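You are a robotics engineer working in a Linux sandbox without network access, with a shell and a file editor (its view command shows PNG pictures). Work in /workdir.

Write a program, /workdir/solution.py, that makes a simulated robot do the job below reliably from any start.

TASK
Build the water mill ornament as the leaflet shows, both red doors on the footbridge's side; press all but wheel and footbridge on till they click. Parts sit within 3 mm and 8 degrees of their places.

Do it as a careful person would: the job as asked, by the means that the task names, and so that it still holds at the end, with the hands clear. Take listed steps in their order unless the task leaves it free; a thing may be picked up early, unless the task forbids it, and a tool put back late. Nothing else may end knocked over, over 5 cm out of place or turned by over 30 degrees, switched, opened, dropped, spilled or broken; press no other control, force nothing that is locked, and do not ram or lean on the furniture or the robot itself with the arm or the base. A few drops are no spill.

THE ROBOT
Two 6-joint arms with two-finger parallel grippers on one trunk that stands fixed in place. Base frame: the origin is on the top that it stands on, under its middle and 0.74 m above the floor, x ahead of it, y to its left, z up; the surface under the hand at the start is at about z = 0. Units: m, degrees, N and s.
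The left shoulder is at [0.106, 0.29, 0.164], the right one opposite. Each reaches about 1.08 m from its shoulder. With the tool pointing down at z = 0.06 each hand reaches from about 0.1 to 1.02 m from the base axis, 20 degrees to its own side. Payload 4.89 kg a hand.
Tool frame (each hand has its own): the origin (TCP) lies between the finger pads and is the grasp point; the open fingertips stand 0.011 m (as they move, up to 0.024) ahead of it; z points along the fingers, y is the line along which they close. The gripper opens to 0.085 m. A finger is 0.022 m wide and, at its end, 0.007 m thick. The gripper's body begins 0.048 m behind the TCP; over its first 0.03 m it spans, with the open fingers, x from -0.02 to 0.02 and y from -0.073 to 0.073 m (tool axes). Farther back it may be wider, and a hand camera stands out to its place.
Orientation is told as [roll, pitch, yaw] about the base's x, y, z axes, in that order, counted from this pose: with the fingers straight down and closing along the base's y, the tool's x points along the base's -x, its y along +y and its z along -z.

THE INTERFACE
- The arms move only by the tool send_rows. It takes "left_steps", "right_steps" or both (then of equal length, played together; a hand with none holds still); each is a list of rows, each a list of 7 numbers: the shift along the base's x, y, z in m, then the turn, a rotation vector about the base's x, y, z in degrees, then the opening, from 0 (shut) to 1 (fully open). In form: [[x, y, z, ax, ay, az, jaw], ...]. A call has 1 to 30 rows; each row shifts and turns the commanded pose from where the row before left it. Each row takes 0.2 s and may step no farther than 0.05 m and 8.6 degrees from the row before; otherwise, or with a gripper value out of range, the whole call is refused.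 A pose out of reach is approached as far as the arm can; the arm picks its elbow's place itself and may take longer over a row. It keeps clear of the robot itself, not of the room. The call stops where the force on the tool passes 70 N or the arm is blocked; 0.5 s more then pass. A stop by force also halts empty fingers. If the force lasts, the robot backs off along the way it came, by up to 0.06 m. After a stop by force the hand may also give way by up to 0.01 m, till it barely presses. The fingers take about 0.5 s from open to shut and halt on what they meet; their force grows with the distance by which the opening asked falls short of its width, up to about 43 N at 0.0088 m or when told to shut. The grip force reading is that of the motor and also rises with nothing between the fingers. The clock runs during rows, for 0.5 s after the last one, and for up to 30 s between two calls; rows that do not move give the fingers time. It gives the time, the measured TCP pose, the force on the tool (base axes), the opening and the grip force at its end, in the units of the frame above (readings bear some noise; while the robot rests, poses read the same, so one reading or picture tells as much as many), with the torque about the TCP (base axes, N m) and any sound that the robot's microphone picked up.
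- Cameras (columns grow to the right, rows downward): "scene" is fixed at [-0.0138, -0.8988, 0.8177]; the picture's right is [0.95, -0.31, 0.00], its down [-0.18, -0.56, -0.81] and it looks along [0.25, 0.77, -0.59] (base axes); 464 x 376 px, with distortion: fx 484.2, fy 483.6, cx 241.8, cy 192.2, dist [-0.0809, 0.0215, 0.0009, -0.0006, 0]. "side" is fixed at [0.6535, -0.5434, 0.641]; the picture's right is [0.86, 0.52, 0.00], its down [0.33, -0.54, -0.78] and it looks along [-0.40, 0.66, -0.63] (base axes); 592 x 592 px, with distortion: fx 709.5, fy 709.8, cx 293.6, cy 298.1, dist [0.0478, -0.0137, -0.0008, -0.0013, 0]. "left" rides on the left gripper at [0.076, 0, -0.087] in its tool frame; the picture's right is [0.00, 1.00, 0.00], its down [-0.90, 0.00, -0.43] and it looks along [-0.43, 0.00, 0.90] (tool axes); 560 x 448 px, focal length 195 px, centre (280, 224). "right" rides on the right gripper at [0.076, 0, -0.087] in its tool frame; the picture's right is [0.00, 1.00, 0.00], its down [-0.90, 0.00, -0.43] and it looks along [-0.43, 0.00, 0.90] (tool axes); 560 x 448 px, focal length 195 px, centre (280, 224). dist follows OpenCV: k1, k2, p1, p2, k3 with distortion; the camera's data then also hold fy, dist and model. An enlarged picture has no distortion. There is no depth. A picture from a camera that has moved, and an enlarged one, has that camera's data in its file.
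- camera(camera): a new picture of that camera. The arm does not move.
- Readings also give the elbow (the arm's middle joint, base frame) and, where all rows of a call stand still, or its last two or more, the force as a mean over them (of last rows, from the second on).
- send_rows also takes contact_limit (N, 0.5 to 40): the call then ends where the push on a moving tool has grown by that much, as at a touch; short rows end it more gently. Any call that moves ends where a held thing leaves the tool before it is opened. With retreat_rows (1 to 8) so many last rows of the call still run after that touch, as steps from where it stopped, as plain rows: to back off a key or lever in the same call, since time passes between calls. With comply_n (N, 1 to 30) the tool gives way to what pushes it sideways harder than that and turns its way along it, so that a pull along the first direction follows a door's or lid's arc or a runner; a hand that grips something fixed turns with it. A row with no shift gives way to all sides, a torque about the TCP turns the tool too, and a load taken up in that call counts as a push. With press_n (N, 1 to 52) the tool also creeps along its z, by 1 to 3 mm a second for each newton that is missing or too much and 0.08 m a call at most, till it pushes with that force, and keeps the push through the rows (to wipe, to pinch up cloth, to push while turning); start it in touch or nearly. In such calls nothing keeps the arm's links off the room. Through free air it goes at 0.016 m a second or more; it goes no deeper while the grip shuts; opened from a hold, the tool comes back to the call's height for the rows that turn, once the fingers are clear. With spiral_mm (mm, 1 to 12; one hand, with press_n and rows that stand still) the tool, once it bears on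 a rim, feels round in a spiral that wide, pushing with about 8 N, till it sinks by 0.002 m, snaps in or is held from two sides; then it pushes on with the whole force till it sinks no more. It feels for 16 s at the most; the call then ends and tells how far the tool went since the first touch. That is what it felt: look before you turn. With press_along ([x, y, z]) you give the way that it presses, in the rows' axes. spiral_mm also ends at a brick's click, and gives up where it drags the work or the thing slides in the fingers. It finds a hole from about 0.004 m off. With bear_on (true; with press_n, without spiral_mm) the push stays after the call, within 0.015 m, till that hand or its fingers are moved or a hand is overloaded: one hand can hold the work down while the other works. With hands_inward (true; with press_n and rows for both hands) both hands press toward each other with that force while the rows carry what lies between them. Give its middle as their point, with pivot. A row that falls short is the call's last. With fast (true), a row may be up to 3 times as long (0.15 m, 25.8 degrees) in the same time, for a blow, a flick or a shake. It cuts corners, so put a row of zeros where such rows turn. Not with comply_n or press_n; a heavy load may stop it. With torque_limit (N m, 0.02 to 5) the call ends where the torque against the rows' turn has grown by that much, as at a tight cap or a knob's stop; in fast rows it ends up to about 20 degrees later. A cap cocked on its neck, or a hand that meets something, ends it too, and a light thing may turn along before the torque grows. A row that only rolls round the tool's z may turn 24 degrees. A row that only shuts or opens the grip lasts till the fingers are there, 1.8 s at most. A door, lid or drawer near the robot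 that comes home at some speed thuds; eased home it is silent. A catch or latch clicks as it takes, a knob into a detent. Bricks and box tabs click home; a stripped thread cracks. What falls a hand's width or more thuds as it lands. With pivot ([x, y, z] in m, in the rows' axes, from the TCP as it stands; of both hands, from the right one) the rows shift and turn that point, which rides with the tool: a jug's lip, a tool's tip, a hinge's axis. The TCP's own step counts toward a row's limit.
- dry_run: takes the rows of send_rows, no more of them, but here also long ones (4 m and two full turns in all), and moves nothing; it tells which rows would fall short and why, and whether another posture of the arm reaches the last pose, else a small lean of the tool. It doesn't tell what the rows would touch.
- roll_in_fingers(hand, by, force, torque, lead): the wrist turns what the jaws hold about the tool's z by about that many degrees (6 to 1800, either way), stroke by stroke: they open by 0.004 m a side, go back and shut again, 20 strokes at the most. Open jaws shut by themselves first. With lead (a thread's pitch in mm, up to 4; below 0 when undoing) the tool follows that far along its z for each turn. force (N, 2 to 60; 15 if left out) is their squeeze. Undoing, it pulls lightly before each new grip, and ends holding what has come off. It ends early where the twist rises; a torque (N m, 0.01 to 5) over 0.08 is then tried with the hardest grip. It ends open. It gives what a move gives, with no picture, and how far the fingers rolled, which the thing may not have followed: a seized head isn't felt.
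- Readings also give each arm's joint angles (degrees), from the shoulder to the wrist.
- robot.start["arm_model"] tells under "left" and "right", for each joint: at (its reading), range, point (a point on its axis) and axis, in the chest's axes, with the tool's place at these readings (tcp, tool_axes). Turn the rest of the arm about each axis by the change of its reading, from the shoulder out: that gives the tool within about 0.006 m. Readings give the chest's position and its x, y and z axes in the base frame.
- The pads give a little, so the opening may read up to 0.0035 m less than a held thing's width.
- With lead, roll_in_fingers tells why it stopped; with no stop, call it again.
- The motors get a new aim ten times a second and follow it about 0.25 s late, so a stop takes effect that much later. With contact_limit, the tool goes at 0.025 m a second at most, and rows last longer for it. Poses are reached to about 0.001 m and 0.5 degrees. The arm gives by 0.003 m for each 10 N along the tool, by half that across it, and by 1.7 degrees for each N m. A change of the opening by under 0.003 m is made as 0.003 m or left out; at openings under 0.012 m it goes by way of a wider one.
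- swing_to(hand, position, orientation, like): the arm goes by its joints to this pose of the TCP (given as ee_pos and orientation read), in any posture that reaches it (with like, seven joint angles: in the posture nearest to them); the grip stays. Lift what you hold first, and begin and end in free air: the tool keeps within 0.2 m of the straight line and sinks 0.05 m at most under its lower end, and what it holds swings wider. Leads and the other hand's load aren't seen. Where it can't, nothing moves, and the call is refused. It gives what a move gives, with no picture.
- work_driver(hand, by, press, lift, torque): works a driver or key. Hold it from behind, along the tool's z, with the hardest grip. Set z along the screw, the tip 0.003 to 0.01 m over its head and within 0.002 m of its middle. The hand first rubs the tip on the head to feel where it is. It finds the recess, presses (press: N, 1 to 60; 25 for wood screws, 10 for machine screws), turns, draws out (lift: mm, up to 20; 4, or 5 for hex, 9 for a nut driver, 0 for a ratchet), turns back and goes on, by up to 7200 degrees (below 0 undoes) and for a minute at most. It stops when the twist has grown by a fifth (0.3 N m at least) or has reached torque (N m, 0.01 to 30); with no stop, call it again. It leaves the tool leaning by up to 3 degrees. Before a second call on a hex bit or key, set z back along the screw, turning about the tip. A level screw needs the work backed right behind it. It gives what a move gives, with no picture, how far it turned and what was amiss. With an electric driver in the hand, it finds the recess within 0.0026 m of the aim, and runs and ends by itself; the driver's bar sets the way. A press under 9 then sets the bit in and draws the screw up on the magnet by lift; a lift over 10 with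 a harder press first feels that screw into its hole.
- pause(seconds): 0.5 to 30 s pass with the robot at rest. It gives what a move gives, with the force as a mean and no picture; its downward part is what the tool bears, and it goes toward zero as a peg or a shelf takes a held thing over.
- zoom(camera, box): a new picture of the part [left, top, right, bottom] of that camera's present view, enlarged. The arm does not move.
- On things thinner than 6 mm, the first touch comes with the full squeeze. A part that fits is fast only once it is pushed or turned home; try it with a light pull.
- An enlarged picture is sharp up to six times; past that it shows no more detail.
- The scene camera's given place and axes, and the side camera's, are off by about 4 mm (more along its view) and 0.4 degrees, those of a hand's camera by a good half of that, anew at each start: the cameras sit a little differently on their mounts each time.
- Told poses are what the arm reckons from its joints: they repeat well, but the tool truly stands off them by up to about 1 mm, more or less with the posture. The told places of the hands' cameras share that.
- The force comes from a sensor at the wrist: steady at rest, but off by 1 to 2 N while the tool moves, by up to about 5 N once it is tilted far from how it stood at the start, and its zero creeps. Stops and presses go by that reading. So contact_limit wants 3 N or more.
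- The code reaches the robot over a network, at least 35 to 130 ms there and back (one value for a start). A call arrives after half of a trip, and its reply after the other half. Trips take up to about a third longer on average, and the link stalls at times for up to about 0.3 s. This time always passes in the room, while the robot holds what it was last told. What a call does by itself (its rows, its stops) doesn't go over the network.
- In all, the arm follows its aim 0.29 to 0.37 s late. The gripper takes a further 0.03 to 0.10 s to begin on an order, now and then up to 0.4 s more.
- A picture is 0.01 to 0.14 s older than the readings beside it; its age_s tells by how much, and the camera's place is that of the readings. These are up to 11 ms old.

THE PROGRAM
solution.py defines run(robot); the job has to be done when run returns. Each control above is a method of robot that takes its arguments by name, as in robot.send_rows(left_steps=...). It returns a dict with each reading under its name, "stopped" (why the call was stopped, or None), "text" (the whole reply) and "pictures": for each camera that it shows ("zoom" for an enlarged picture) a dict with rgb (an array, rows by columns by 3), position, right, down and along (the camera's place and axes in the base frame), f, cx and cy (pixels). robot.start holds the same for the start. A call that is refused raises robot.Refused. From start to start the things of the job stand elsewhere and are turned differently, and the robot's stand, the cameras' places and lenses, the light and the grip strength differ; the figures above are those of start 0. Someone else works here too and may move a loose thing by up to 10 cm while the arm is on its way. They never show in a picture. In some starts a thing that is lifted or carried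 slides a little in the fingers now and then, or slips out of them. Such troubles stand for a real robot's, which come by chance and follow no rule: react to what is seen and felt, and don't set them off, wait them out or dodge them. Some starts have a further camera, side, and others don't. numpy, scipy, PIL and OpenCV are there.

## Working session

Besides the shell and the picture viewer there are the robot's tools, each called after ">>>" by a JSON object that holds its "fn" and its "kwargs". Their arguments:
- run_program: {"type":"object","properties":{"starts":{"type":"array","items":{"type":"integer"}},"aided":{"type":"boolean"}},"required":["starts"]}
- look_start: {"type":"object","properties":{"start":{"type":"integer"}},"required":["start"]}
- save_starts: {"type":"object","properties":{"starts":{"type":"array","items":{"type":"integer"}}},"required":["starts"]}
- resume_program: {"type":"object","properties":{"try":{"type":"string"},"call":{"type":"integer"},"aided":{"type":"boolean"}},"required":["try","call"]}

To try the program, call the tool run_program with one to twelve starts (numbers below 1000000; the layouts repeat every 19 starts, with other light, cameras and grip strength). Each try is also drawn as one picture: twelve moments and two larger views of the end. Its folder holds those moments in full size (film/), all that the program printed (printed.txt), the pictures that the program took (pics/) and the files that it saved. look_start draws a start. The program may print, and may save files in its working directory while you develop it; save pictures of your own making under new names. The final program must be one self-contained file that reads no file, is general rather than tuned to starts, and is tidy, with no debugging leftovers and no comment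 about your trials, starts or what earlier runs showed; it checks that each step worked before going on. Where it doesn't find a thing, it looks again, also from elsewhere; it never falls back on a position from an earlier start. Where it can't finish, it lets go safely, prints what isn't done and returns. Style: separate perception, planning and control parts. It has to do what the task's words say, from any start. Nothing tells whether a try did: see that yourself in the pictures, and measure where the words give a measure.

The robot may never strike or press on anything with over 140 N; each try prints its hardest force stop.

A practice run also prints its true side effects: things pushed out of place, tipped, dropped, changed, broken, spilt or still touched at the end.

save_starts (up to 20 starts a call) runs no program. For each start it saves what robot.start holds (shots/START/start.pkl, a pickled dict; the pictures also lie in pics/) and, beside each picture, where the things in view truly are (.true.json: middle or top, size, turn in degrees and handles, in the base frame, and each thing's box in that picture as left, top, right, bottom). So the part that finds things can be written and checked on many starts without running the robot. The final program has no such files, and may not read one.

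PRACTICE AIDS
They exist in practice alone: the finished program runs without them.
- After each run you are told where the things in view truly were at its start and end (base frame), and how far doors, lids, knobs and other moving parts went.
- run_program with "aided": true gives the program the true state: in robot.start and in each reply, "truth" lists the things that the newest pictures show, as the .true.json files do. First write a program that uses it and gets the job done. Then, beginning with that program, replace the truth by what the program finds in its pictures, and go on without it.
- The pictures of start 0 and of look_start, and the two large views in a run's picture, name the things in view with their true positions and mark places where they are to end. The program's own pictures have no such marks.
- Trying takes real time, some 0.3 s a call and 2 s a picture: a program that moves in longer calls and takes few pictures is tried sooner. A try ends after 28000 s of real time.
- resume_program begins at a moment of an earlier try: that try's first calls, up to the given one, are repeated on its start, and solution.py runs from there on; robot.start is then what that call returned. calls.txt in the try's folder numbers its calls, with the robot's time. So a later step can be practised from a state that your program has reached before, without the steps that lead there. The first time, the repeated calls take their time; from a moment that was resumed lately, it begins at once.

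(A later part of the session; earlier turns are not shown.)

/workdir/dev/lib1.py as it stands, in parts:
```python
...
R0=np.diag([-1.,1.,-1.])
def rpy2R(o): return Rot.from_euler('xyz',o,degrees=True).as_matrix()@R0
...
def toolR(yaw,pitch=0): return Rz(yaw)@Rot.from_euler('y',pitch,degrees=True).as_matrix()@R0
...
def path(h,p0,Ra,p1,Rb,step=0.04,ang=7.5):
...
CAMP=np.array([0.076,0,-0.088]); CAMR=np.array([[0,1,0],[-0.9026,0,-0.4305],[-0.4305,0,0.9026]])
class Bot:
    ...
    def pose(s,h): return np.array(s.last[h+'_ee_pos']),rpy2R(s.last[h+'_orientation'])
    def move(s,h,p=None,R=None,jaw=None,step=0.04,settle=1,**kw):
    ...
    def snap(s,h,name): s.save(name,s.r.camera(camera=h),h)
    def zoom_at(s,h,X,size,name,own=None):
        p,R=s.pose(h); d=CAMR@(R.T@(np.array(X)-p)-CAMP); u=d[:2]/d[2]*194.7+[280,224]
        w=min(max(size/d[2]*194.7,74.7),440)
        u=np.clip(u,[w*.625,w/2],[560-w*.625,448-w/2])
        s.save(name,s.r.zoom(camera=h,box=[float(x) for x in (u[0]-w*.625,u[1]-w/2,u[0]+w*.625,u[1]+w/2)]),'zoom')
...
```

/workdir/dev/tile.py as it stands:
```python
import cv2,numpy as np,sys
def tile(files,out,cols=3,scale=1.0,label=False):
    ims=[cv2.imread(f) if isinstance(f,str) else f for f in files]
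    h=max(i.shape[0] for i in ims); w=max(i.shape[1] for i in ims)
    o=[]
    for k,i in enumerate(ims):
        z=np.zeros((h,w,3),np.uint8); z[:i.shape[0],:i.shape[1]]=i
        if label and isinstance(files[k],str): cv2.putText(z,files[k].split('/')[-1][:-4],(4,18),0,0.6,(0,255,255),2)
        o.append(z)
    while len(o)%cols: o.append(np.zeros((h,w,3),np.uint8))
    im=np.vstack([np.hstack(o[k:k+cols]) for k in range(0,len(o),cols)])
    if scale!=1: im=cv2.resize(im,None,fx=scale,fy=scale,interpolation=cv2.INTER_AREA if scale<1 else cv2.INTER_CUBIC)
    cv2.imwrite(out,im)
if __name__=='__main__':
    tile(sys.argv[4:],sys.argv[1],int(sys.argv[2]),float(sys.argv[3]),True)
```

```bash
cd /workdir/runs/004_start2; python3 ../../dev/tile.py ../../view/a.png 3 1 b00_[012].png b07_[012].png b05_[012].png; python3 ../../dev/tile.py ../../view/b.png 3 1 wh0.png wh2.png wh1.png br0.png br2.png br3.png ro0.png ro2.png ro3.png; python3 - <<'E'
import json,numpy as np,sys,glob
sys.path.insert(0,'/workdir/dev')
from lib1 import *
for f in sorted(glob.glob('b0[0-4]*.json')):
    p=json.load(open(f)); R=rpy2R(p['right_orientation'])
    print(f,(R.T@(np.array(p['position'])-p['right_ee_pos'])).round(4),(R.T@p['along']).round(4),(R.T@p['right']).round(4),p['position'],p['f'],p['cx'],p['cy'],p.get('age_s'))
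E
```

```text
b00_0.json [ 0.0752 -0.001  -0.0893] [-4.298e-01  2.000e-04  9.030e-01] [-0.0025  1.     -0.0013] [0.2273, 0.0499, 0.2783] 1025.7 -66.9 362.0 0.038
b00_1.json [ 0.0752 -0.001  -0.0893] [-4.298e-01  2.000e-04  9.030e-01] [-0.0024  1.     -0.0013] [0.2273, 0.0499, 0.2783] 1025.7 279.2 361.5 0.051
b00_2.json [ 0.0752 -0.001  -0.0893] [-4.297e-01  2.000e-04  9.030e-01] [-0.0024  1.     -0.0014] [0.2273, 0.0499, 0.2783] 1026.2 584.6 361.0 0.032
b00_w.json [ 0.0752 -0.001  -0.0893] [-4.298e-01  2.000e-04  9.030e-01] [-0.0025  1.     -0.0013] [0.2273, 0.0499, 0.2783] 194.7 280.0 224.0 0.024
b01_0.json [ 0.077  -0.001  -0.0892] [-4.311e-01  2.000e-04  9.023e-01] [-7.e-04  1.e+00 -5.e-04] [0.3369, 0.0504, 0.2901] 1032.5 -59.4 373.0 0.042
b01_1.json [ 0.077  -0.001  -0.0892] [-4.312e-01  1.000e-04  9.022e-01] [-7.e-04  1.e+00 -4.e-04] [0.3369, 0.0504, 0.2901] 1030.6 286.9 372.2 0.046
b01_2.json [ 0.077  -0.001  -0.0892] [-4.313e-01  1.000e-04  9.022e-01] [-7.e-04  1.e+00 -4.e-04] [0.3369, 0.0504, 0.2901] 1029.6 592.3 371.8 0.049
b01_w.json [ 0.077  -0.001  -0.0892] [-4.310e-01  2.000e-04  9.023e-01] [-7.e-04  1.e+00 -5.e-04] [0.3369, 0.0504, 0.2901] 194.7 280.0 224.0 0.038
b02_0.json [ 0.0762 -0.0008 -0.0893] [-0.4299 -0.0014  0.903 ] [-2.1e-03  1.0e+00  6.0e-04] [0.265, -0.0177, 0.2794] 1159.9 104.6 91.1 0.029
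b02_1.json [ 0.0762 -0.0008 -0.0893] [-0.4298 -0.0014  0.903 ] [-2.2e-03  1.0e+00  5.0e-04] [0.265, -0.0177, 0.2794] 1031.1 276.6 362.2 0.043
b02_2.json [ 0.0762 -0.0008 -0.0893] [-0.4298 -0.0014  0.903 ] [-2.2e-03  1.0e+00  5.0e-04] [0.265, -0.0177, 0.2794] 917.2 428.4 601.6 0.047
b02_w.json [ 0.0762 -0.0008 -0.0893] [-0.4299 -0.0014  0.9029] [-2.e-03  1.e+00  7.e-04] [0.265, -0.0177, 0.2794] 194.7 280.0 224.0 0.049
b03_0.json [ 0.0767  0.0002 -0.0893] [-4.303e-01 -1.000e-04  9.027e-01] [-1.5e-03  1.0e+00 -6.0e-04] [0.3423, -0.0173, 0.2793] 1158.7 449.3 89.5 0.04
b03_1.json [ 0.0767  0.0002 -0.0893] [-4.303e-01 -1.000e-04  9.027e-01] [-1.6e-03  1.0e+00 -6.0e-04] [0.3423, -0.0173, 0.2793] 1029.6 278.1 361.2 0.043
b03_2.json [ 0.0767  0.0002 -0.0893] [-4.303e-01 -2.000e-04  9.027e-01] [-1.6e-03  1.0e+00 -6.0e-04] [0.3423, -0.0173, 0.2793] 916.3 126.6 600.9 0.023
b03_w.json [ 0.0767  0.0002 -0.0893] [-4.303e-01 -1.000e-04  9.027e-01] [-1.3e-03  1.0e+00 -6.0e-04] [0.3423, -0.0173, 0.2793] 194.7 280.0 224.0 0.026
b04_0.json [ 0.0759  0.0009 -0.0893] [-0.4302 -0.001   0.9028] [-2.1e-03  1.0e+00  1.0e-04] [0.3822, 0.0511, 0.2792] 1027.4 627.7 363.6 0.037
b04_1.json [ 0.0759  0.001  -0.0893] [-0.4302 -0.001   0.9028] [-0.0022  1.      0.    ] [0.3822, 0.051, 0.2792] 1029.6 281.9 363.9 0.051
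b04_2.json [ 0.0759  0.001  -0.0893] [-0.4302 -0.001   0.9028] [-0.0023  1.      0.    ] [0.3822, 0.051, 0.2792] 1031.5 -23.8 364.1 0.021
b04_w.json [ 0.0759  0.0009 -0.0893] [-0.4302 -0.001   0.9028] [-2.1e-03  1.0e+00  1.0e-04] [0.3822, 0.0511, 0.2792] 194.7 280.0 224.0 0.033
```

View /workdir/view/a.png

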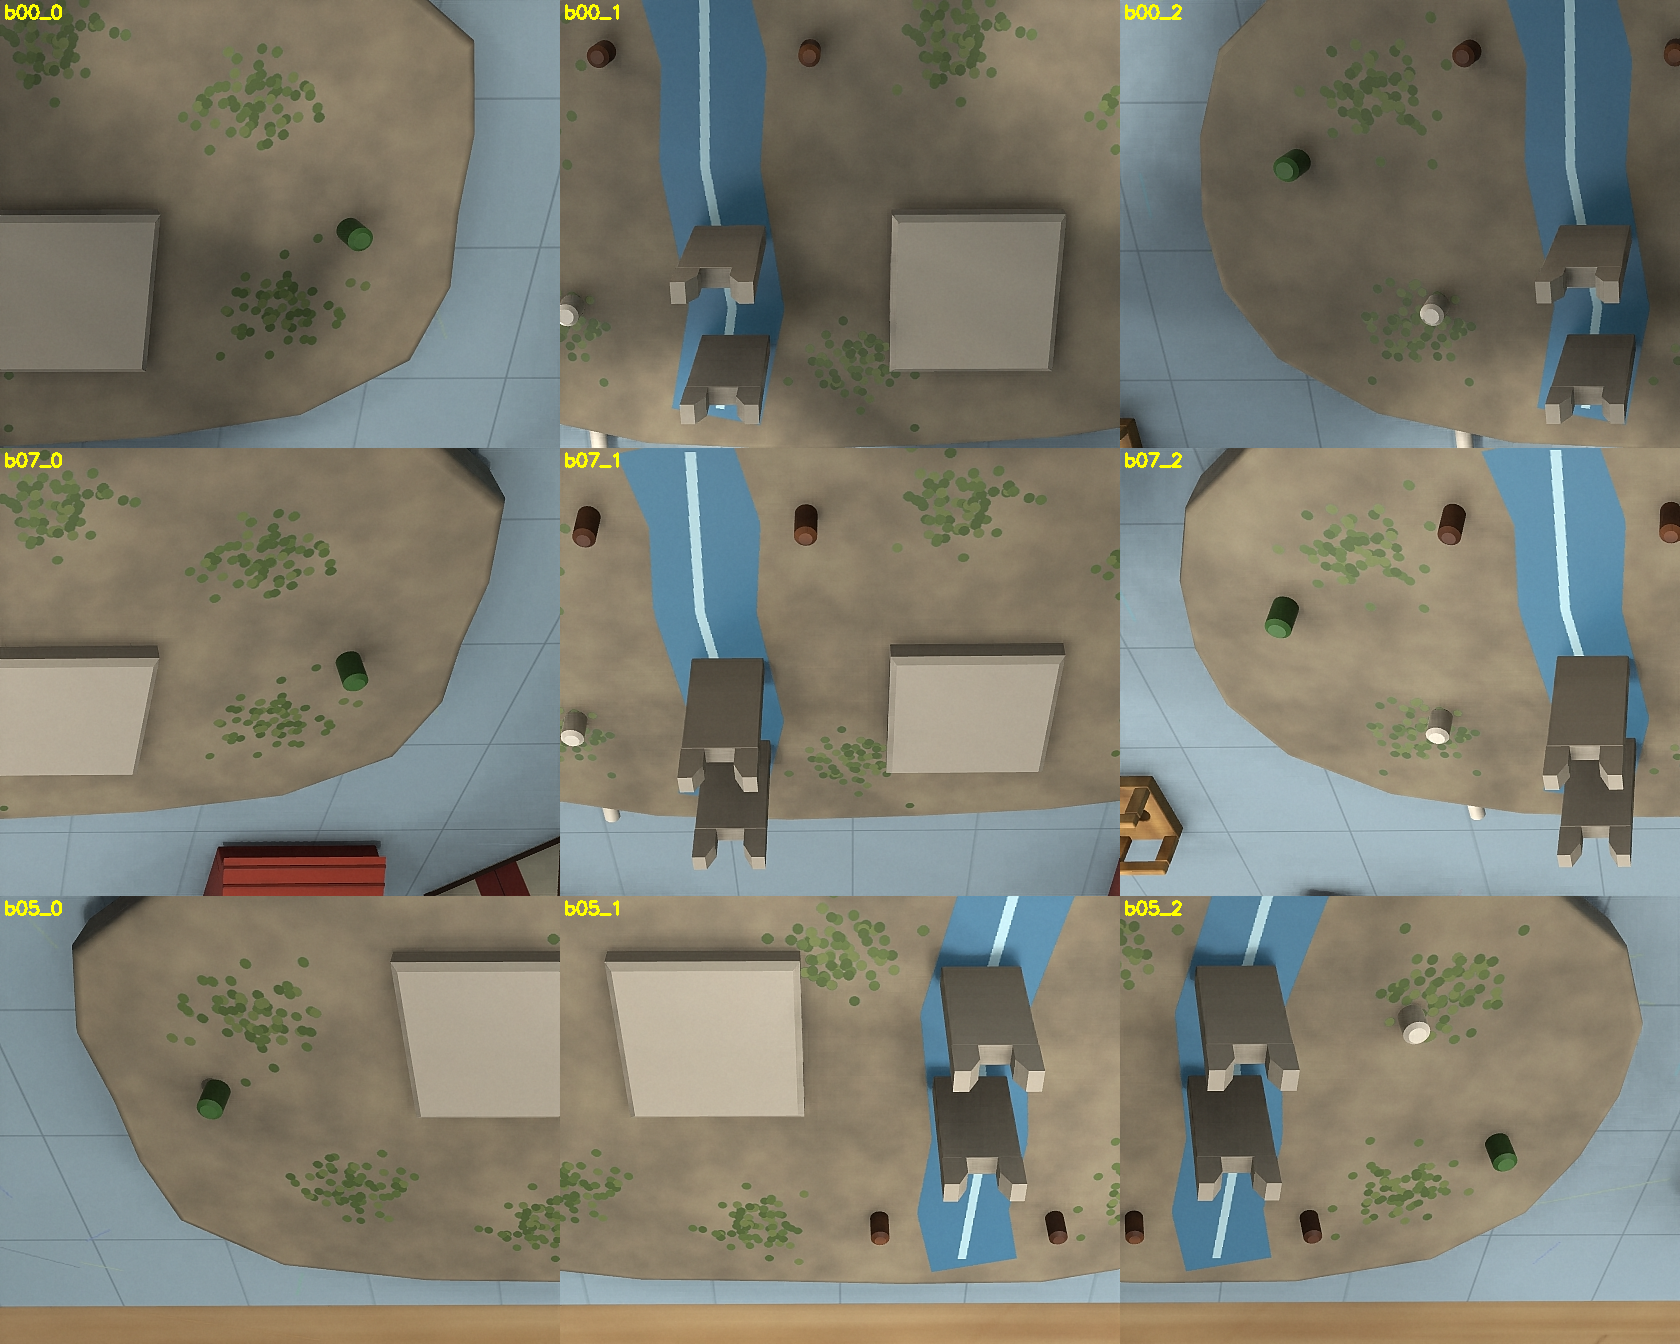

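View /workdir/view/b.png

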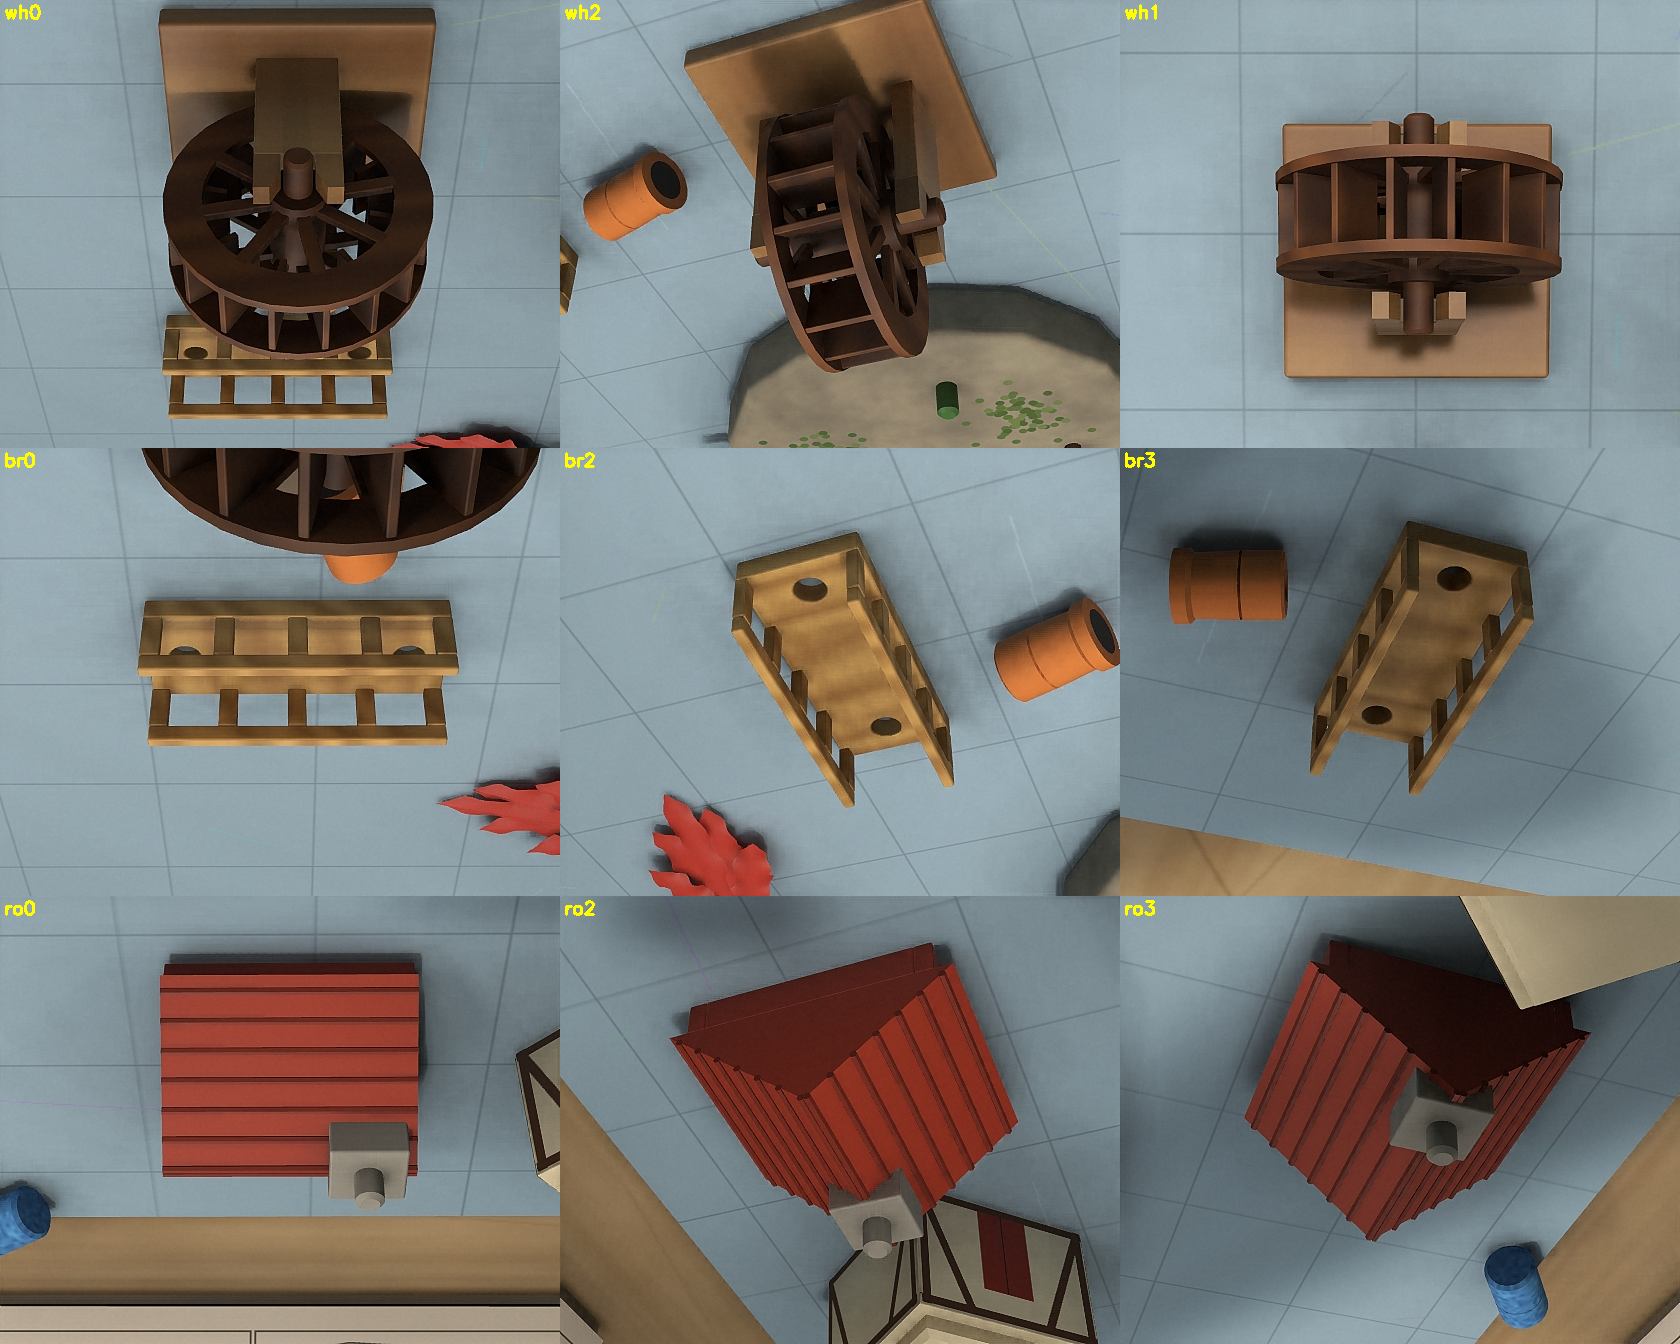

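```bash
cd /workdir; cat > dev/ba.py <<'E'
import sys,glob,json,numpy as np,cv2
sys.path.insert(0,'/workdir/dev')
from lib1 import *
from scipy.optimize import least_squares
D='/workdir/runs/004_start2/'
def load(n):
    p=json.load(open(D+n+'.json')); p['im']=cv2.imread(D+n+'.png'); p['C']=np.array(p['position']); p['R']=np.array([p['right'],p['down'],p['along']]); 
    u,_,vt=np.linalg.svd(p['R']); p['R']=u@vt
    return p
def proj(p,X,C=None,R=None):
    d=(X-(p['C'] if C is None else C))@(p['R'] if R is None else R).T
    return d[...,:2]/d[...,2:]*p['f']+[p['cx'],p['cy']]
if __name__=='__main__':
  res=0.0002; xs=np.arange(0.225,0.385,res); ys=np.arange(-0.09,0.19,res)
  G=np.stack(list(np.meshgrid(xs,ys,indexing='ij'))+[np.full((len(xs),len(ys)),0.029)],-1)
  sift=cv2.SIFT_create(contrastThreshold=0.015); F=[]
  for k in range(11):
    for j in range(3):
        p=load(f'b{k:02d}_{j}'); uv=proj(p,G).astype(np.float32)-0.5
        o=cv2.remap(p['im'],uv[...,0],uv[...,1],cv2.INTER_CUBIC); m=cv2.erode((o.sum(2)>0).astype(np.uint8),np.ones((21,21)))
        g=o[...,1].astype(float)/(o[...,2]+1.); g=np.clip((g-0.8)*300,0,255).astype(np.uint8)
        kp,de=sift.detectAndCompute(cv2.GaussianBlur(g,(0,0),1),m)
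        for a,d in zip(kp,de):
            if a.size<4 or a.size>25: continue
            X=np.array([xs[0]+(a.pt[1]-.25)*res,ys[0]+(a.pt[0]-.25)*res,0.029]); u=proj(p,X)
            F.append((k,j,X,(u-[p['cx'],p['cy']])/p['f'],d,a.angle))
  K=np.array([f[0] for f in F]); X=np.array([f[2] for f in F]); U=np.array([f[3] for f in F]); De=np.array([f[4] for f in F]); An=np.array([f[5] for f in F])
  pairs=[]
  for a in range(11):
    for b in range(a+1,11):
        ia=np.where(K==a)[0]; ib=np.where(K==b)[0]
        d=np.linalg.norm(X[ia][:,None]-X[ib][None],axis=2); s=np.linalg.norm(De[ia][:,None]-De[ib][None],axis=2)
        s[(d>0.009)|(np.abs((An[ia][:,None]-An[ib][None]+180)%360-180)>15)]=1e9
        j=s.argmin(1); ok=s.min(1)<170
        pairs+=list(zip(ia[ok],ib[j[ok]]))
  pairs=np.array(pairs); print(len(F),len(pairs))
  np.savez('/workdir/dev/ba.npz',K=K,U=U,pairs=pairs)
E
python3 dev/ba.py; cat > dev/ba2.py <<'E'
from ba import *
z=np.load('/workdir/dev/ba.npz'); K,U,pairs=z['K'],z['U'],z['pairs']
P=[load(f'b{k:02d}_1') for k in range(11)]
U3=np.c_[U,np.ones(len(U))]
def hit(Cs,Rs,pl):
    d=np.einsum('ni,nij->nj',U3,Rs[K]); n=np.array([pl[1],pl[2],1]); C=Cs[K]
    return C+d*((pl[0]-(C-[0.3,0.05,0])@n)/(d@n))[:,None]
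src={'cam':(np.array([p['C'] for p in P]),np.array([p['R'] for p in P])),
 'tcp':(np.array([p['right_ee_pos']+rpy2R(p['right_orientation'])@CAMP for p in P]),np.array([CAMR@rpy2R(p['right_orientation']).T for p in P]))}
def cams(s,x):
    C,R=src[s]; return C+np.einsum('i,nij->nj',x[:3],R),Rot.from_rotvec(x[3:6]).as_matrix()@R
for s in src:
    def r(x):
        H=hit(*cams(s,x),x[6:9]); return (H[pairs[:,0]]-H[pairs[:,1]])[:,:2].ravel()*1e3
    x=np.r_[np.zeros(6),0.029,0,0]
    for fs in (1,.3,.15): x=least_squares(r,x,loss='cauchy',f_scale=fs,x_scale=1e-3).x
    print(s,(x[:3]*1e3).round(2),np.degrees(x[3:6]).round(3),x[6].round(5),np.degrees(x[7:]).round(3),'med',np.median(np.abs(r(x))))
    C,R=cams(s,x); pl=x[6:9]
    def r2(y):
        y=y.reshape(-1,6); H=hit(C+y[:,:3],R@Rot.from_rotvec(y[:,3:]).as_matrix(),pl)
        return np.r_[(H[pairs[:,0]]-H[pairs[:,1]])[:,:2].ravel()*1e3,y[:,:3].ravel()*1e3*.2,y[:,3:].ravel()*57*1]
    y=np.zeros(66)
    for fs in (.3,.1): y=least_squares(r2,y,loss='cauchy',f_scale=fs,x_scale=1e-3).x
    print('free med',np.median(np.abs(r2(y)))); y=y.reshape(-1,6)
    print(np.c_[y[:,:3]*1e3,np.degrees(y[:,3:])].round(2))
    np.savez(f'/workdir/dev/cams_{s}.npz',C=C+y[:,:3],R=R@Rot.from_rotvec(y[:,3:]).as_matrix(),x=x)
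E
cd dev; python3 ba2.py
```

```text
12618 26774
cam [-0.89 -2.03 14.71] [-0.083  0.406 -0.917] 0.02936 [-0.036 -0.14 ] med 0.2891773247477025
free med 1.0963785469775278e-06
[[ 7.2350e+01  3.7000e-01 -2.3478e+02 -0.0000e+00  0.0000e+00 -0.0000e+00]
 [-3.0950e+01 -2.1000e-01 -2.4600e+02  0.0000e+00 -0.0000e+00 -0.0000e+00]
 [ 3.6010e+01  6.3650e+01 -2.3590e+02 -0.0000e+00  0.0000e+00  0.0000e+00]
 [-3.6810e+01  6.2350e+01 -2.3577e+02  0.0000e+00 -0.0000e+00  0.0000e+00]
 [-7.3570e+01 -2.4500e+00 -2.3569e+02  0.0000e+00 -0.0000e+00 -0.0000e+00]
 [-1.6130e+02 -1.0600e+00 -2.1210e+02  0.0000e+00  0.0000e+00 -0.0000e+00]
 [-2.1000e-01  1.7645e+02 -1.9898e+02  0.0000e+00 -0.0000e+00 -0.0000e+00]
 [ 1.7936e+02  7.5000e-01 -1.9761e+02 -0.0000e+00  0.0000e+00 -0.0000e+00]
 [ 3.6930e+01 -6.3320e+01 -2.3518e+02  0.0000e+00  0.0000e+00 -0.0000e+00]
 [-3.5520e+01 -6.4420e+01 -2.3589e+02  0.0000e+00 -0.0000e+00  0.0000e+00]
 [ 1.1300e+00 -1.7926e+02 -1.9862e+02  0.0000e+00  0.0000e+00 -0.0000e+00]]
tcp [-2.79 -0.92 11.2 ] [-0.249 -0.063 -0.397] 0.02661 [ 0.129 -0.192] med 0.28592147282491265
free med 9.764731107031466e-07
[[ 7.5800e+01  1.0000e-01 -2.3993e+02 -0.0000e+00  0.0000e+00 -0.0000e+00]
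 [-3.0310e+01 -4.7000e-01 -2.5074e+02  0.0000e+00 -0.0000e+00 -0.0000e+00]
 [ 3.7310e+01  6.3320e+01 -2.4099e+02 -0.0000e+00  0.0000e+00  0.0000e+00]
 [-3.6400e+01  6.0000e+01 -2.4086e+02 -0.0000e+00 -0.0000e+00  0.0000e+00]
 [-7.2010e+01 -6.4800e+00 -2.4076e+02  0.0000e+00 -0.0000e+00 -0.0000e+00]
 [-1.6151e+02 -5.0400e+00 -2.1638e+02  0.0000e+00 -0.0000e+00 -0.0000e+00]
 [-3.0000e-02  1.7700e+02 -2.0316e+02  0.0000e+00 -0.0000e+00  0.0000e+00]
 [ 1.8425e+02  3.8000e-01 -2.0189e+02 -0.0000e+00  0.0000e+00 -0.0000e+00]
 [ 4.1300e+01 -6.5480e+01 -2.4002e+02  0.0000e+00  0.0000e+00 -0.0000e+00]
 [-3.2220e+01 -6.8310e+01 -2.4061e+02  0.0000e+00 -0.0000e+00 -0.0000e+00]
 [ 5.8500e+00 -1.8413e+02 -2.0282e+02  0.0000e+00  0.0000e+00 -0.0000e+00]]
```

```bash
cd /workdir/dev; cat > ba2.py <<'E'
from ba import *
z=np.load('/workdir/dev/ba.npz'); K,U,pairs=z['K'],z['U'],z['pairs']
P=[load(f'b{k:02d}_1') for k in range(11)]
U3=np.c_[U,np.ones(len(U))]
a,b=pairs[::2].T
def err(Cs,Rs,pl):
    d=np.einsum('ni,nij->nj',U3[a],Rs[K[a]]); n=np.array([pl[1],pl[2],1]); C=Cs[K[a]]
    H=C+d*((pl[0]-(C-[0.3,0.05,0])@n)/(d@n))[:,None]
    e=np.einsum('nij,nj->ni',Rs[K[b]],H-Cs[K[b]])
    return (e[:,:2]/e[:,2:]-U[b]).ravel()*260
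src={'cam':(np.array([p['C'] for p in P]),np.array([p['R'] for p in P])),
 'tcp':(np.array([p['right_ee_pos']+rpy2R(p['right_orientation'])@CAMP for p in P]),np.array([CAMR@rpy2R(p['right_orientation']).T for p in P]))}
def cams(s,x):
    C,R=src[s]; return C+np.einsum('i,nij->nj',x[:3],R),Rot.from_rotvec(x[3:6]).as_matrix()@R
np.set_printoptions(suppress=True)
for s in src:
    r=lambda x: err(*cams(s,x),x[6:9])
    x=np.r_[np.zeros(6),0.029,0,0]
    for fs in (1,.3): x=least_squares(r,x,loss='cauchy',f_scale=fs,x_scale=1e-3).x
    print(s,(x[:3]*1e3).round(2),np.degrees(x[3:6]).round(3),x[6].round(5),np.degrees(x[7:]).round(3),'med',np.median(np.abs(r(x))))
    C,R=cams(s,x); pl=x[6:9]
    def r2(y):
        y=y.reshape(-1,6)
        return np.r_[err(C+y[:,:3],R@Rot.from_rotvec(y[:,3:]).as_matrix(),pl),y[:,:3].ravel()*1e3*.05,y[:,3:].ravel()*57*.2]
    y=np.zeros(66)
    for fs in (.3,.1): y=least_squares(r2,y,loss='soft_l1' if fs>.2 else 'cauchy',f_scale=fs,x_scale=1e-3,max_nfev=15).x
    print('free med',np.median(np.abs(r2(y)))); y=y.reshape(-1,6)
    print(np.c_[y[:,:3]*1e3,np.degrees(y[:,3:])].round(2))
    np.savez(f'/workdir/dev/cams_{s}.npz',C=C+y[:,:3],R=R@Rot.from_rotvec(y[:,3:]).as_matrix(),x=x)
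E
python3 ba2.py
```

```text
cam [-1.86  0.14 -0.24] [-0.08   0.127 -0.361] 0.0294 [-0.002 -0.349] med 0.3017788073424449
free med 0.03347863300263182
[[-0.06  0.15 -0.15  0.01  0.07 -0.03]
 [ 0.41 -0.56 -0.6  -0.04 -0.01 -0.12]
 [-0.12 -0.   -0.15 -0.01  0.13 -0.04]
 [ 0.    0.07  0.02 -0.05  0.12 -0.03]
 [-0.29 -0.23  0.25 -0.1   0.11 -0.04]
 [ 0.04 -0.51  0.07 -0.11  0.03 -0.08]
 [-0.28 -0.5  -0.84  0.01  0.07  0.08]
 [-0.06  1.17  0.07  0.    0.15  0.04]
 [ 0.1   0.17 -0.15 -0.01  0.03 -0.03]
 [ 0.12  0.03 -0.09 -0.04  0.04 -0.06]
 [ 0.15  0.44  0.74 -0.06  0.01 -0.13]]
tcp [-3.04  0.43  0.83] [-0.197 -0.115 -0.296] 0.02683 [ 0.1   -0.269] med 0.30094677650888413
free med 0.03355953968534116
[[-0.12  0.76 -0.29  0.2   0.04 -0.06]
 [-0.39  0.68 -0.42  0.27  0.05 -0.34]
 [-0.73  0.04 -0.21  0.11  0.26 -0.08]
 [-0.23 -0.77 -0.16 -0.14  0.11 -0.11]
 [ 0.3  -1.06 -0.09 -0.21 -0.09 -0.09]
 [ 0.34 -0.83 -0.35 -0.14 -0.1  -0.1 ]
 [-0.65 -1.11 -0.84 -0.02  0.05  0.05]
 [-0.64  0.98  0.02  0.16  0.16  0.02]
 [ 0.59  0.56 -0.15  0.23 -0.19 -0.08]
 [ 0.82 -0.17 -0.1   0.04 -0.21 -0.16]
 [ 0.76  0.68  0.18  0.09 -0.21 -0.07]]
```

```bash
cd /workdir/dev; cat > tri.py <<'E'
from ba import *
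np.set_printoptions(suppress=True,linewidth=150)
CZ=np.load('/workdir/dev/cams_cam.npz'); x=CZ['x']
def cal(n):
    p=load(n)
    if n[0]=='b' and n[1].isdigit(): k=int(n[1:3]); p['C']=CZ['C'][k]; p['R']=CZ['R'][k]
    else: p['C']=p['C']+x[:3]@p['R']; p['R']=Rot.from_rotvec(x[3:6]).as_matrix()@p['R']
    return p
def ray(p,u): d=np.array([(u[0]-p['cx'])/p['f'],(u[1]-p['cy'])/p['f'],1])@p['R']; return d/np.linalg.norm(d)
def tri(o,c0,**obs):
    A=0;b=0
    for n,u in obs.items():
        p=cal(n); d=ray(p,(u[0]%560,u[1]%448)); M=np.eye(3)-np.outer(d,d); A=A+M; b=b+M@p['C']
    X=np.linalg.solve(A,b); e=max(np.linalg.norm(proj(cal(n),X)-np.array(u)%[560,448]) for n,u in obs.items())
    d=(X-c0)*1e3; print(o,np.array([-d[1],d[0],d[2]]).round(1),'err',round(e,1))
if __name__=='__main__':
  c=np.array([.304,.051,.009])
  tri('gp1',c,b00_0=(359,238),b07_0=(355,684),b05_0=(209,1109))
  tri('gp2',c,b00_2=(1285,171),b07_2=(1279,630),b05_2=(1504,1164))
  tri('wp',c,b00_2=(1430,315),b07_2=(1437,735),b05_2=(1416,1033))
  tri('bp1',c,b00_1=(598,57),b07_1=(584,540),b05_1=(1057,1238))
  tri('bp2',c,b00_1=(809,58),b07_1=(805,539),b05_1=(880,1238))
  tri('pl',c,b00_1=(1060,219),b07_1=(1058,660),b05_1=(637,1114))
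  tri('pl',c,b00_1=(897,219),b07_1=(894,660),b05_1=(799,1114))
  tri('pl',c,b00_1=(894,368),b07_1=(891,770),b05_1=(796,965))
  tri('post foot',c,b00_1=(694,226),b07_1=(692,659))
  tri('post foot',c,b00_1=(764,226),b07_1=(763,659))
  tri('post foot2',c,b00_1=(701,336),b07_1=(770,741))
  tri('post foot2 back',c,b05_1=(943,967),b05_2=(1197,967),b04_1=(1,1)) if 0 else 0
  tri('top1',c,b00_1=(670,282),b07_1=(678,778),b05_1=(1027,1200))
  tri('top1b',c,b00_1=(685,303),b07_1=(692,792),b05_1=(1011,1183))
  tri('top1c',c,b00_1=(755,281),b07_1=(758,778),b05_1=(944,1200))
  tri('top2',c,b00_1=(680,405),b07_1=(692,858),b05_1=(1044,1092))
  tri('top2b',c,b00_1=(694,423),b07_1=(705,868),b05_1=(1029,1070))
  tri('notch',c,b00_1=(697,268),b07_1=(704,748))
  tri('notch',c,b00_1=(730,268),b07_1=(735,748))
  c=np.array([.284,-.148,.009])
  tri('axle',c,wh0=(298,158),wh2=(937,213),wh1=(1418,117))
  tri('rest corner',c,wh0=(160,24),wh2=(686,66),wh1=(1284,126))
  tri('rest post foot',c,wh0=(256,59),wh2=(893,82)) 
  tri('rest post top',c,wh0=(253,186),wh1=(1372,122))
  tri('rest post top',c,wh0=(343,186),wh1=(1467,122))
  c=np.array([.384,-.153,.009])
  tri('hole',c,br2=(810,589),br3=(1377,714)); tri('hole',c,br2=(886,726),br3=(1454,578)); tri('hole',c,br2=(810,589),br3=(1454,578)); tri('hole',c,br2=(886,726),br3=(1377,714))
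  c=np.array([.434,.168,.009])
  tri('rpeg',c,ro0=(370,1200),ro2=(876,1249),ro3=(1441,1158))
  tri('eave',c,ro0=(161,975),ro2=(952,964)); tri('eave',c,ro0=(419,975),ro3=(1312,963))
  tri('ridge',c,ro0=(163,1176),ro2=(806,1099)); tri('skirt',c,ro0=(165,964),ro2=(933,942))
  tri('stack',c,ro0=(329,1150),ro2=(922,1229)); 
E
python3 tri.py; cd ../runs/004_start2;  python3 ../../dev/tile.py ../../view/a.png 3 1 gp0.png gp1.png gp2.png as0.png as1.png as2.png ti0.png ti2.png st2.png
```

```text
gp1 [-101.8    5.1   28.8] err 2.0
gp2 [102.9 -14.   28.1] err 1.5
wp [73.4 24.3 26.6] err 1.4
bp1 [ 57.6 -39.8  28.2] err 1.0
bp2 [  9.6 -39.2  28.5] err 0.5
pl [-51.4   0.6  25.3] err 0.4
pl [-11.1   0.2  24.9] err 1.1
pl [-10.9  41.3  24.6] err 1.1
post foot [39.8  2.9 20.4] err 0.2
post foot [22.   3.  20.7] err 0.5
post foot2 [30.2 28.9 27. ] err 34.8
top1 [40.3  3.  59.9] err 1.9
top1b [37.   8.  59.9] err 2.1
top1c [21.8  3.1 60.1] err 1.7
top2 [40.3 33.1 60.3] err 1.6
top2b [37.3 38.  59.7] err 1.1
notch [35.   3.1 50.8] err 1.5
notch [27.6  3.1 50.9] err 1.0
axle [ -0.4 -19.3  40.3] err 8.2
rest corner [32.9 -8.2 13.2] err 158.0
rest post foot [  8.2 -13.    5.1] err 9.3
rest post top [  8.6 -18.1  45.3] err 3.5
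rest post top [ -9.5 -17.9  45.4] err 4.3
hole [23.9  0.4  7. ] err 6.3
hole [-24.2   0.6   7.4] err 6.1
hole [ -0.3  10.7 -17.9] err 4.4
hole [ 0.  -7.2 26.4] err 7.1
rpeg [-14.6   0.4  44.4] err 4.6
eave [ 26.8 -30.6  10.9] err 3.1
eave [-24.9 -30.4  10.8] err 0.3
ridge [27.4  0.  37.7] err 1.0
skirt [ 26.9 -27.    3.4] err 1.7
stack [ -7.1 -12.7  44.8] err 16.0
```

View /workdir/view/a.png

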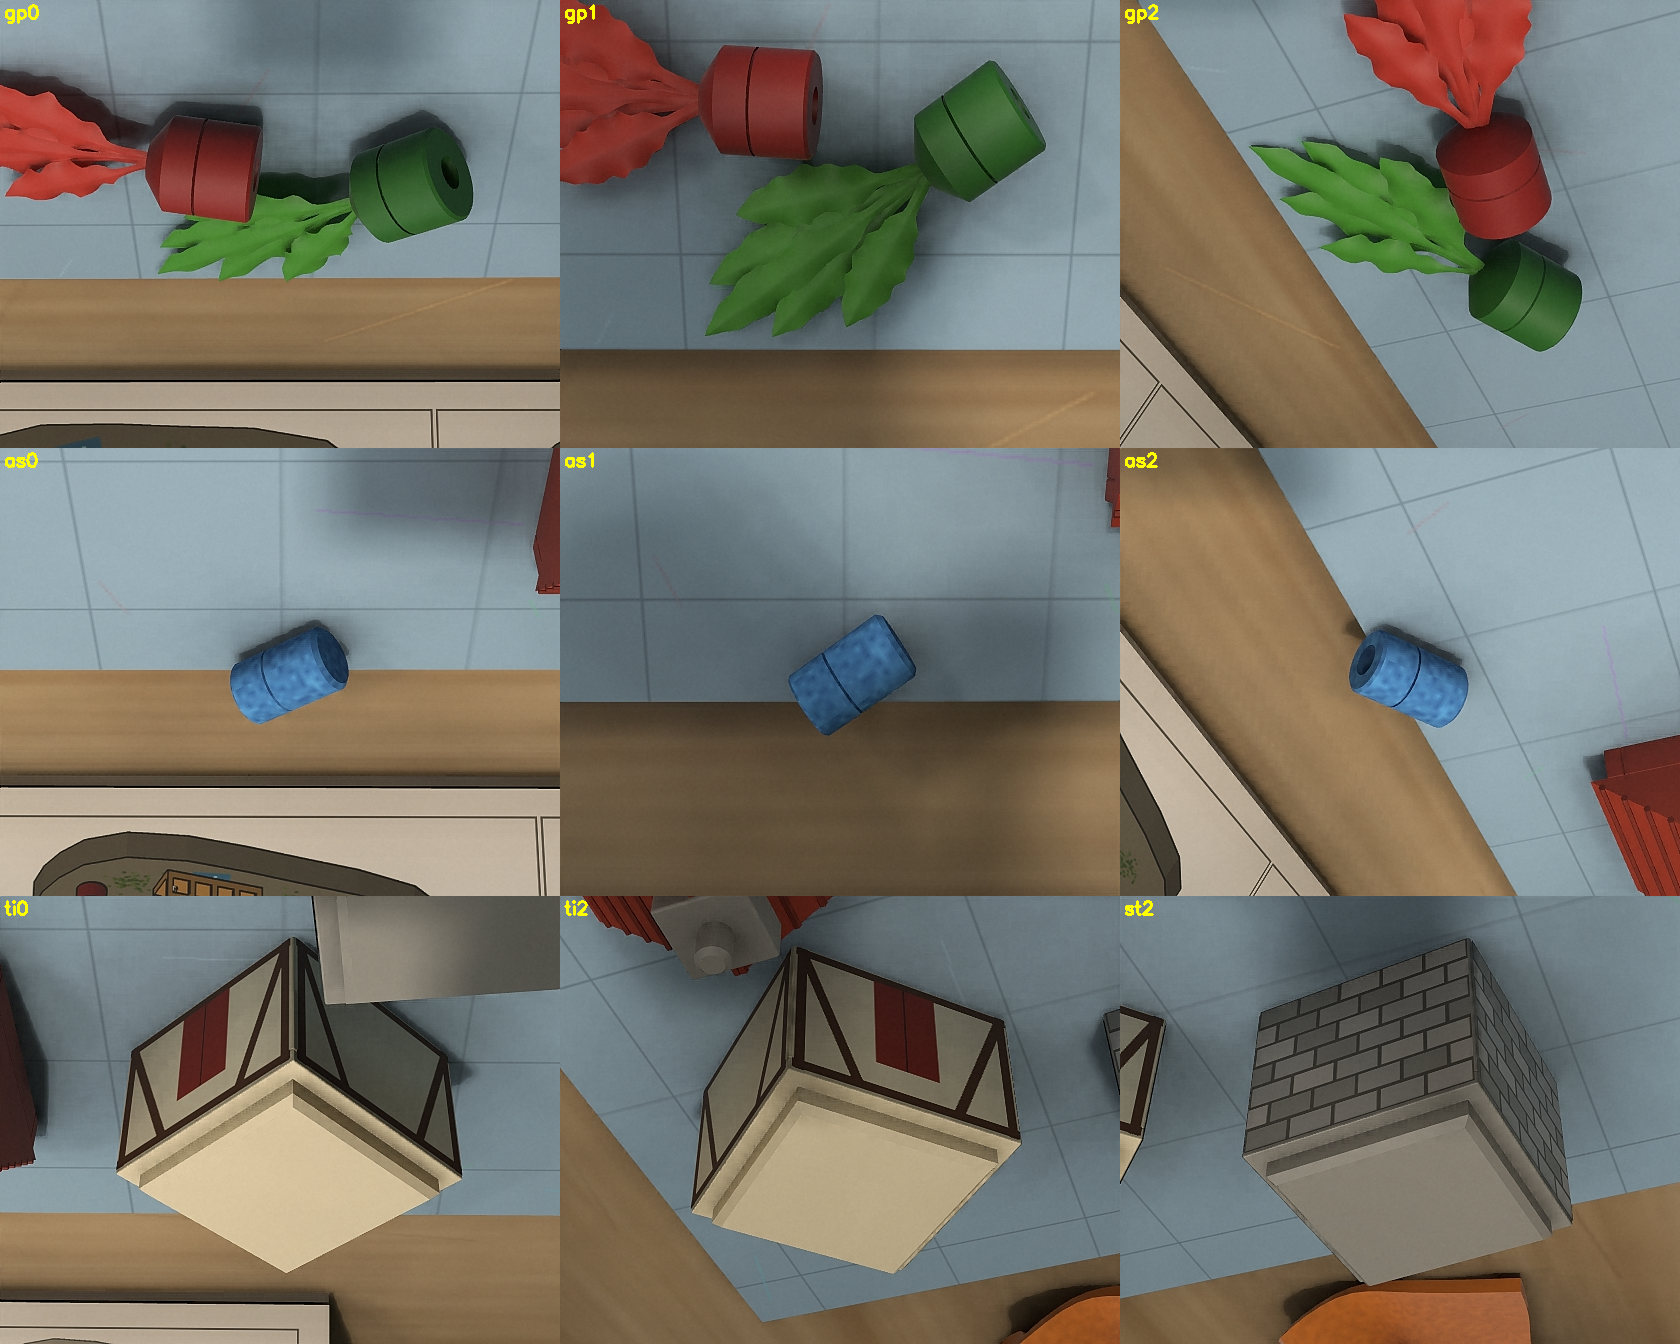

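```bash
cd /workdir; cat dev/lib1.py > solution.py; cat >> solution.py <<'E'
def run(robot):
    b=Bot(robot); h='right'
    b.move('left',[0.35,0.30,0.28]); b.move('left',[0.35,0.20,0.18],toolR(-90,-64.5))
    b.move(h,[0.35,-0.1,0.25],toolR(0)); b.move(h,[0.35,-0.1,0.15],settle=3)
    c=np.array([0.35,-0.1,0.22])
    b.zoom_at('left',c,0.25,'gx'); b.snap('left','gxw')
    b.move(h,None,toolR(90),settle=3)
    for w in (85,50,26,14,0):
        b.move(h,jaw=w/85,settle=5); print(w,b.last['right_opening'],b.last['right_finger_force'],b.last['right_ee_pos'])
        b.zoom_at('left',c-[0,0,0.015],0.19,f'gy{w}')
        b.zoom_at(h,b.pose(h)[0]-[0,0,0.005],0.08,f'own{w}')
    b.move('left',[0.35,0.30,0.28]); b.move('left',[0.40,0.45,0.33],toolR(0))
    b.move(h,[0.3,-0.2,0.2],toolR(140,-40),settle=3); b.snap(h,'pole')
    b.move(h,[0.3,-0.2,0.25],toolR(0),settle=3)
    def rep():
        p=robot.camera(camera=h)['pictures'][h]; R=(CAMR.T@np.array([p['right'],p['down'],p['along']])).T
        print(b.last['right_ee_pos'],b.last['right_orientation'],'|',(p['position']-R@[0.076,0,-0.089]).round(4),Rot.from_matrix(R@R0).as_euler('xyz',degrees=True).round(2))
    rep()
    for row in [[0.02,0,0,0,0,0]]*2+[[0,0.04,0,0,0,0]]*2+[[0,0,0,0,0,8]]*2+[[0,0,-0.02,0,0,0]]*2+[[0,0,0,0,0,-8]]*2+[[0,0,0,0,8,0],[0,0,0,0,-8,0]]+[[0.0002,0,0,0,0,0]]*2:
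        b.last=robot.send_rows(right_steps=[row+[0]]*4+[[0]*7]*2 if row[3:]!=[0,0,0] else [row+[0]]+[[0]*7]*2); rep()
E
```

```text
(no output)
```

>>> {"fn": "run_program", "kwargs": {"starts": [2]}}

```text
start 2: the program ran to its end; ended at 63 s after 56 calls; force stops 0; side effects: none; picture: runs/005_start2/film.png
truly, at the start (base frame, m): ornament rock base middle [0.304, 0.051, 0.038], turned -90.0 degrees; mill wheel middle [0.284, -0.148, 0.047], turned -90.0 degrees; footbridge middle [0.384, -0.153, 0.019], turned -90.0 degrees; air stone middle [0.492, 0.094, 0.016], turned -145.0 degrees; stone mill storey middle [0.353, 0.281, 0.032], turned -174.0 degrees; timbered mill storey middle [0.436, 0.254, 0.029], turned -46.0 degrees; mill roof middle [0.434, 0.168, 0.03], turned -90.0 degrees; chimney pot middle [0.342, -0.143, 0.016], turned 102.0 degrees; green plastic plant middle [0.472, -0.032, 0.015], turned 37.0 degrees; red plastic plant middle [0.448, -0.078, 0.015], turned -2.0 degrees; orange towel middle [0.439, 0.519, 0.022], its own corners [[0.529, 0.53, 0.003], [0.446, 0.619, 0.003], [0.355, 0.63, 0.022], [0.358, 0.391, 0.005]], 30% lying open; water mill leaflet middle [0.645, 0.056, 0.133], turned -90.0 degrees; wooden wheel rest middle [0.284, -0.148, 0.031], turned -90.0 degrees; blue project board middle [0.354, 0.052, 0.005], turned -90.0 degrees
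truly, at the end (base frame, m): ornament rock base middle [0.304, 0.051, 0.038], turned -90.0 degrees; mill wheel middle [0.284, -0.148, 0.047], turned -90.0 degrees; footbridge middle [0.384, -0.153, 0.019], turned -90.0 degrees; air stone middle [0.492, 0.094, 0.016], turned -145.0 degrees; stone mill storey middle [0.353, 0.281, 0.032], turned -174.0 degrees; timbered mill storey middle [0.436, 0.254, 0.029], turned -46.0 degrees; mill roof middle [0.434, 0.168, 0.03], turned -90.0 degrees; chimney pot middle [0.342, -0.143, 0.016], turned 102.0 degrees; green plastic plant middle [0.472, -0.032, 0.015], turned 37.0 degrees; red plastic plant middle [0.448, -0.078, 0.015], turned -2.0 degrees; wooden wheel rest middle [0.284, -0.148, 0.031], turned -90.0 degrees; blue project board middle [0.354, 0.052, 0.005], turned -90.0 degrees; orange towel middle [0.439, 0.519, 0.022], its own corners [[0.529, 0.53, 0.003], [0.446, 0.619, 0.003], [0.355, 0.63, 0.022], [0.358, 0.391, 0.005]], 30% lying open; water mill leaflet middle [0.645, 0.056, 0.133], turned -90.0 degrees
85 0.0853 0.0 [0.3497, -0.0998, 0.15]
50 0.05 0.1 [0.3497, -0.0998, 0.1499]
26 0.026 0.1 [0.3497, -0.0998, 0.1499]
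14 0.014 0.0 [0.3497, -0.0998, 0.1498]
0 0.0 37.7 [0.3497, -0.0999, 0.1498]
[0.2998, -0.1999, 0.2504] [0.1, 0.0, -0.2] | [ 0.3004 -0.2009  0.2508] [ 0.09  0.02 -0.28]
[0.32, -0.2, 0.2504] [0.1, 0.0, -0.2] | [ 0.3204 -0.2012  0.2507] [ 0.1   0.01 -0.28]
[0.3404, -0.1996, 0.25] [0.1, 0.0, -0.2] | [ 0.341  -0.2007  0.2507] [ 0.11 -0.02 -0.29]
[0.3397, -0.1598, 0.2498] [0.1, 0.0, -0.2] | [ 0.3401 -0.161   0.25  ] [ 0.11  0.03 -0.27]
[0.3398, -0.12, 0.2502] [0.1, 0.1, -0.2] | [ 0.3405 -0.1211  0.2509] [ 0.09  0.06 -0.28]
[0.3398, -0.1201, 0.2502] [0.1, -0.1, 31.7] | [ 0.3407 -0.1212  0.2505] [ 0.08 -0.09 31.56]
[0.3399, -0.1201, 0.25] [-0.1, -0.2, 64.0] | [ 0.3405 -0.1211  0.2508] [-6.000e-02 -2.200e-01  6.388e+01]
[0.3399, -0.1204, 0.2297] [0.0, -0.1, 64.0] | [ 0.3404 -0.121   0.2302] [ 5.000e-02 -9.000e-02  6.388e+01]
[0.34, -0.1205, 0.2102] [0.0, -0.1, 64.0] | [ 0.3406 -0.121   0.2107] [ 0.   -0.09 63.87]
[0.34, -0.1205, 0.2101] [0.1, 0.0, 31.8] | [ 0.3405 -0.1213  0.2107] [1.300e-01 2.000e-02 3.172e+01]
[0.34, -0.1205, 0.21] [0.2, 0.2, 0.0] | [ 0.3405 -0.1215  0.2104] [ 0.2   0.19 -0.11]
[0.34, -0.12, 0.2106] [0.1, 32.2, -0.1] | [ 0.3396 -0.121   0.2114] [ 0.12 32.16 -0.17]
[0.3399, -0.1201, 0.2098] [-0.1, 0.0, 0.0] | [ 0.3403 -0.1213  0.2105] [-0.06 -0.05 -0.09]
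[0.3398, -0.1201, 0.2098] [-0.1, 0.0, 0.0] | [ 0.3402 -0.1212  0.2104] [-0.06 -0.02 -0.09]
[0.3398, -0.1201, 0.2098] [-0.1, 0.0, 0.0] | [ 0.3402 -0.1212  0.2104] [-0.06 -0.02 -0.09]
```

```bash
cd /workdir/runs/005_start2;  python3 ../../dev/tile.py ../../view/a.png 3 1 gx.png gy85.png gy50.png gy26.png gy14.png pole.png own85.png own26.png own0.png; python3 - <<'E'
import cv2,numpy as np
im=cv2.imread('/workdir/view/a.png'); cv2.imwrite('/workdir/view/a.png',(255*(im/255.)**0.6).astype(np.uint8))
E
```

```text
(no output)
```

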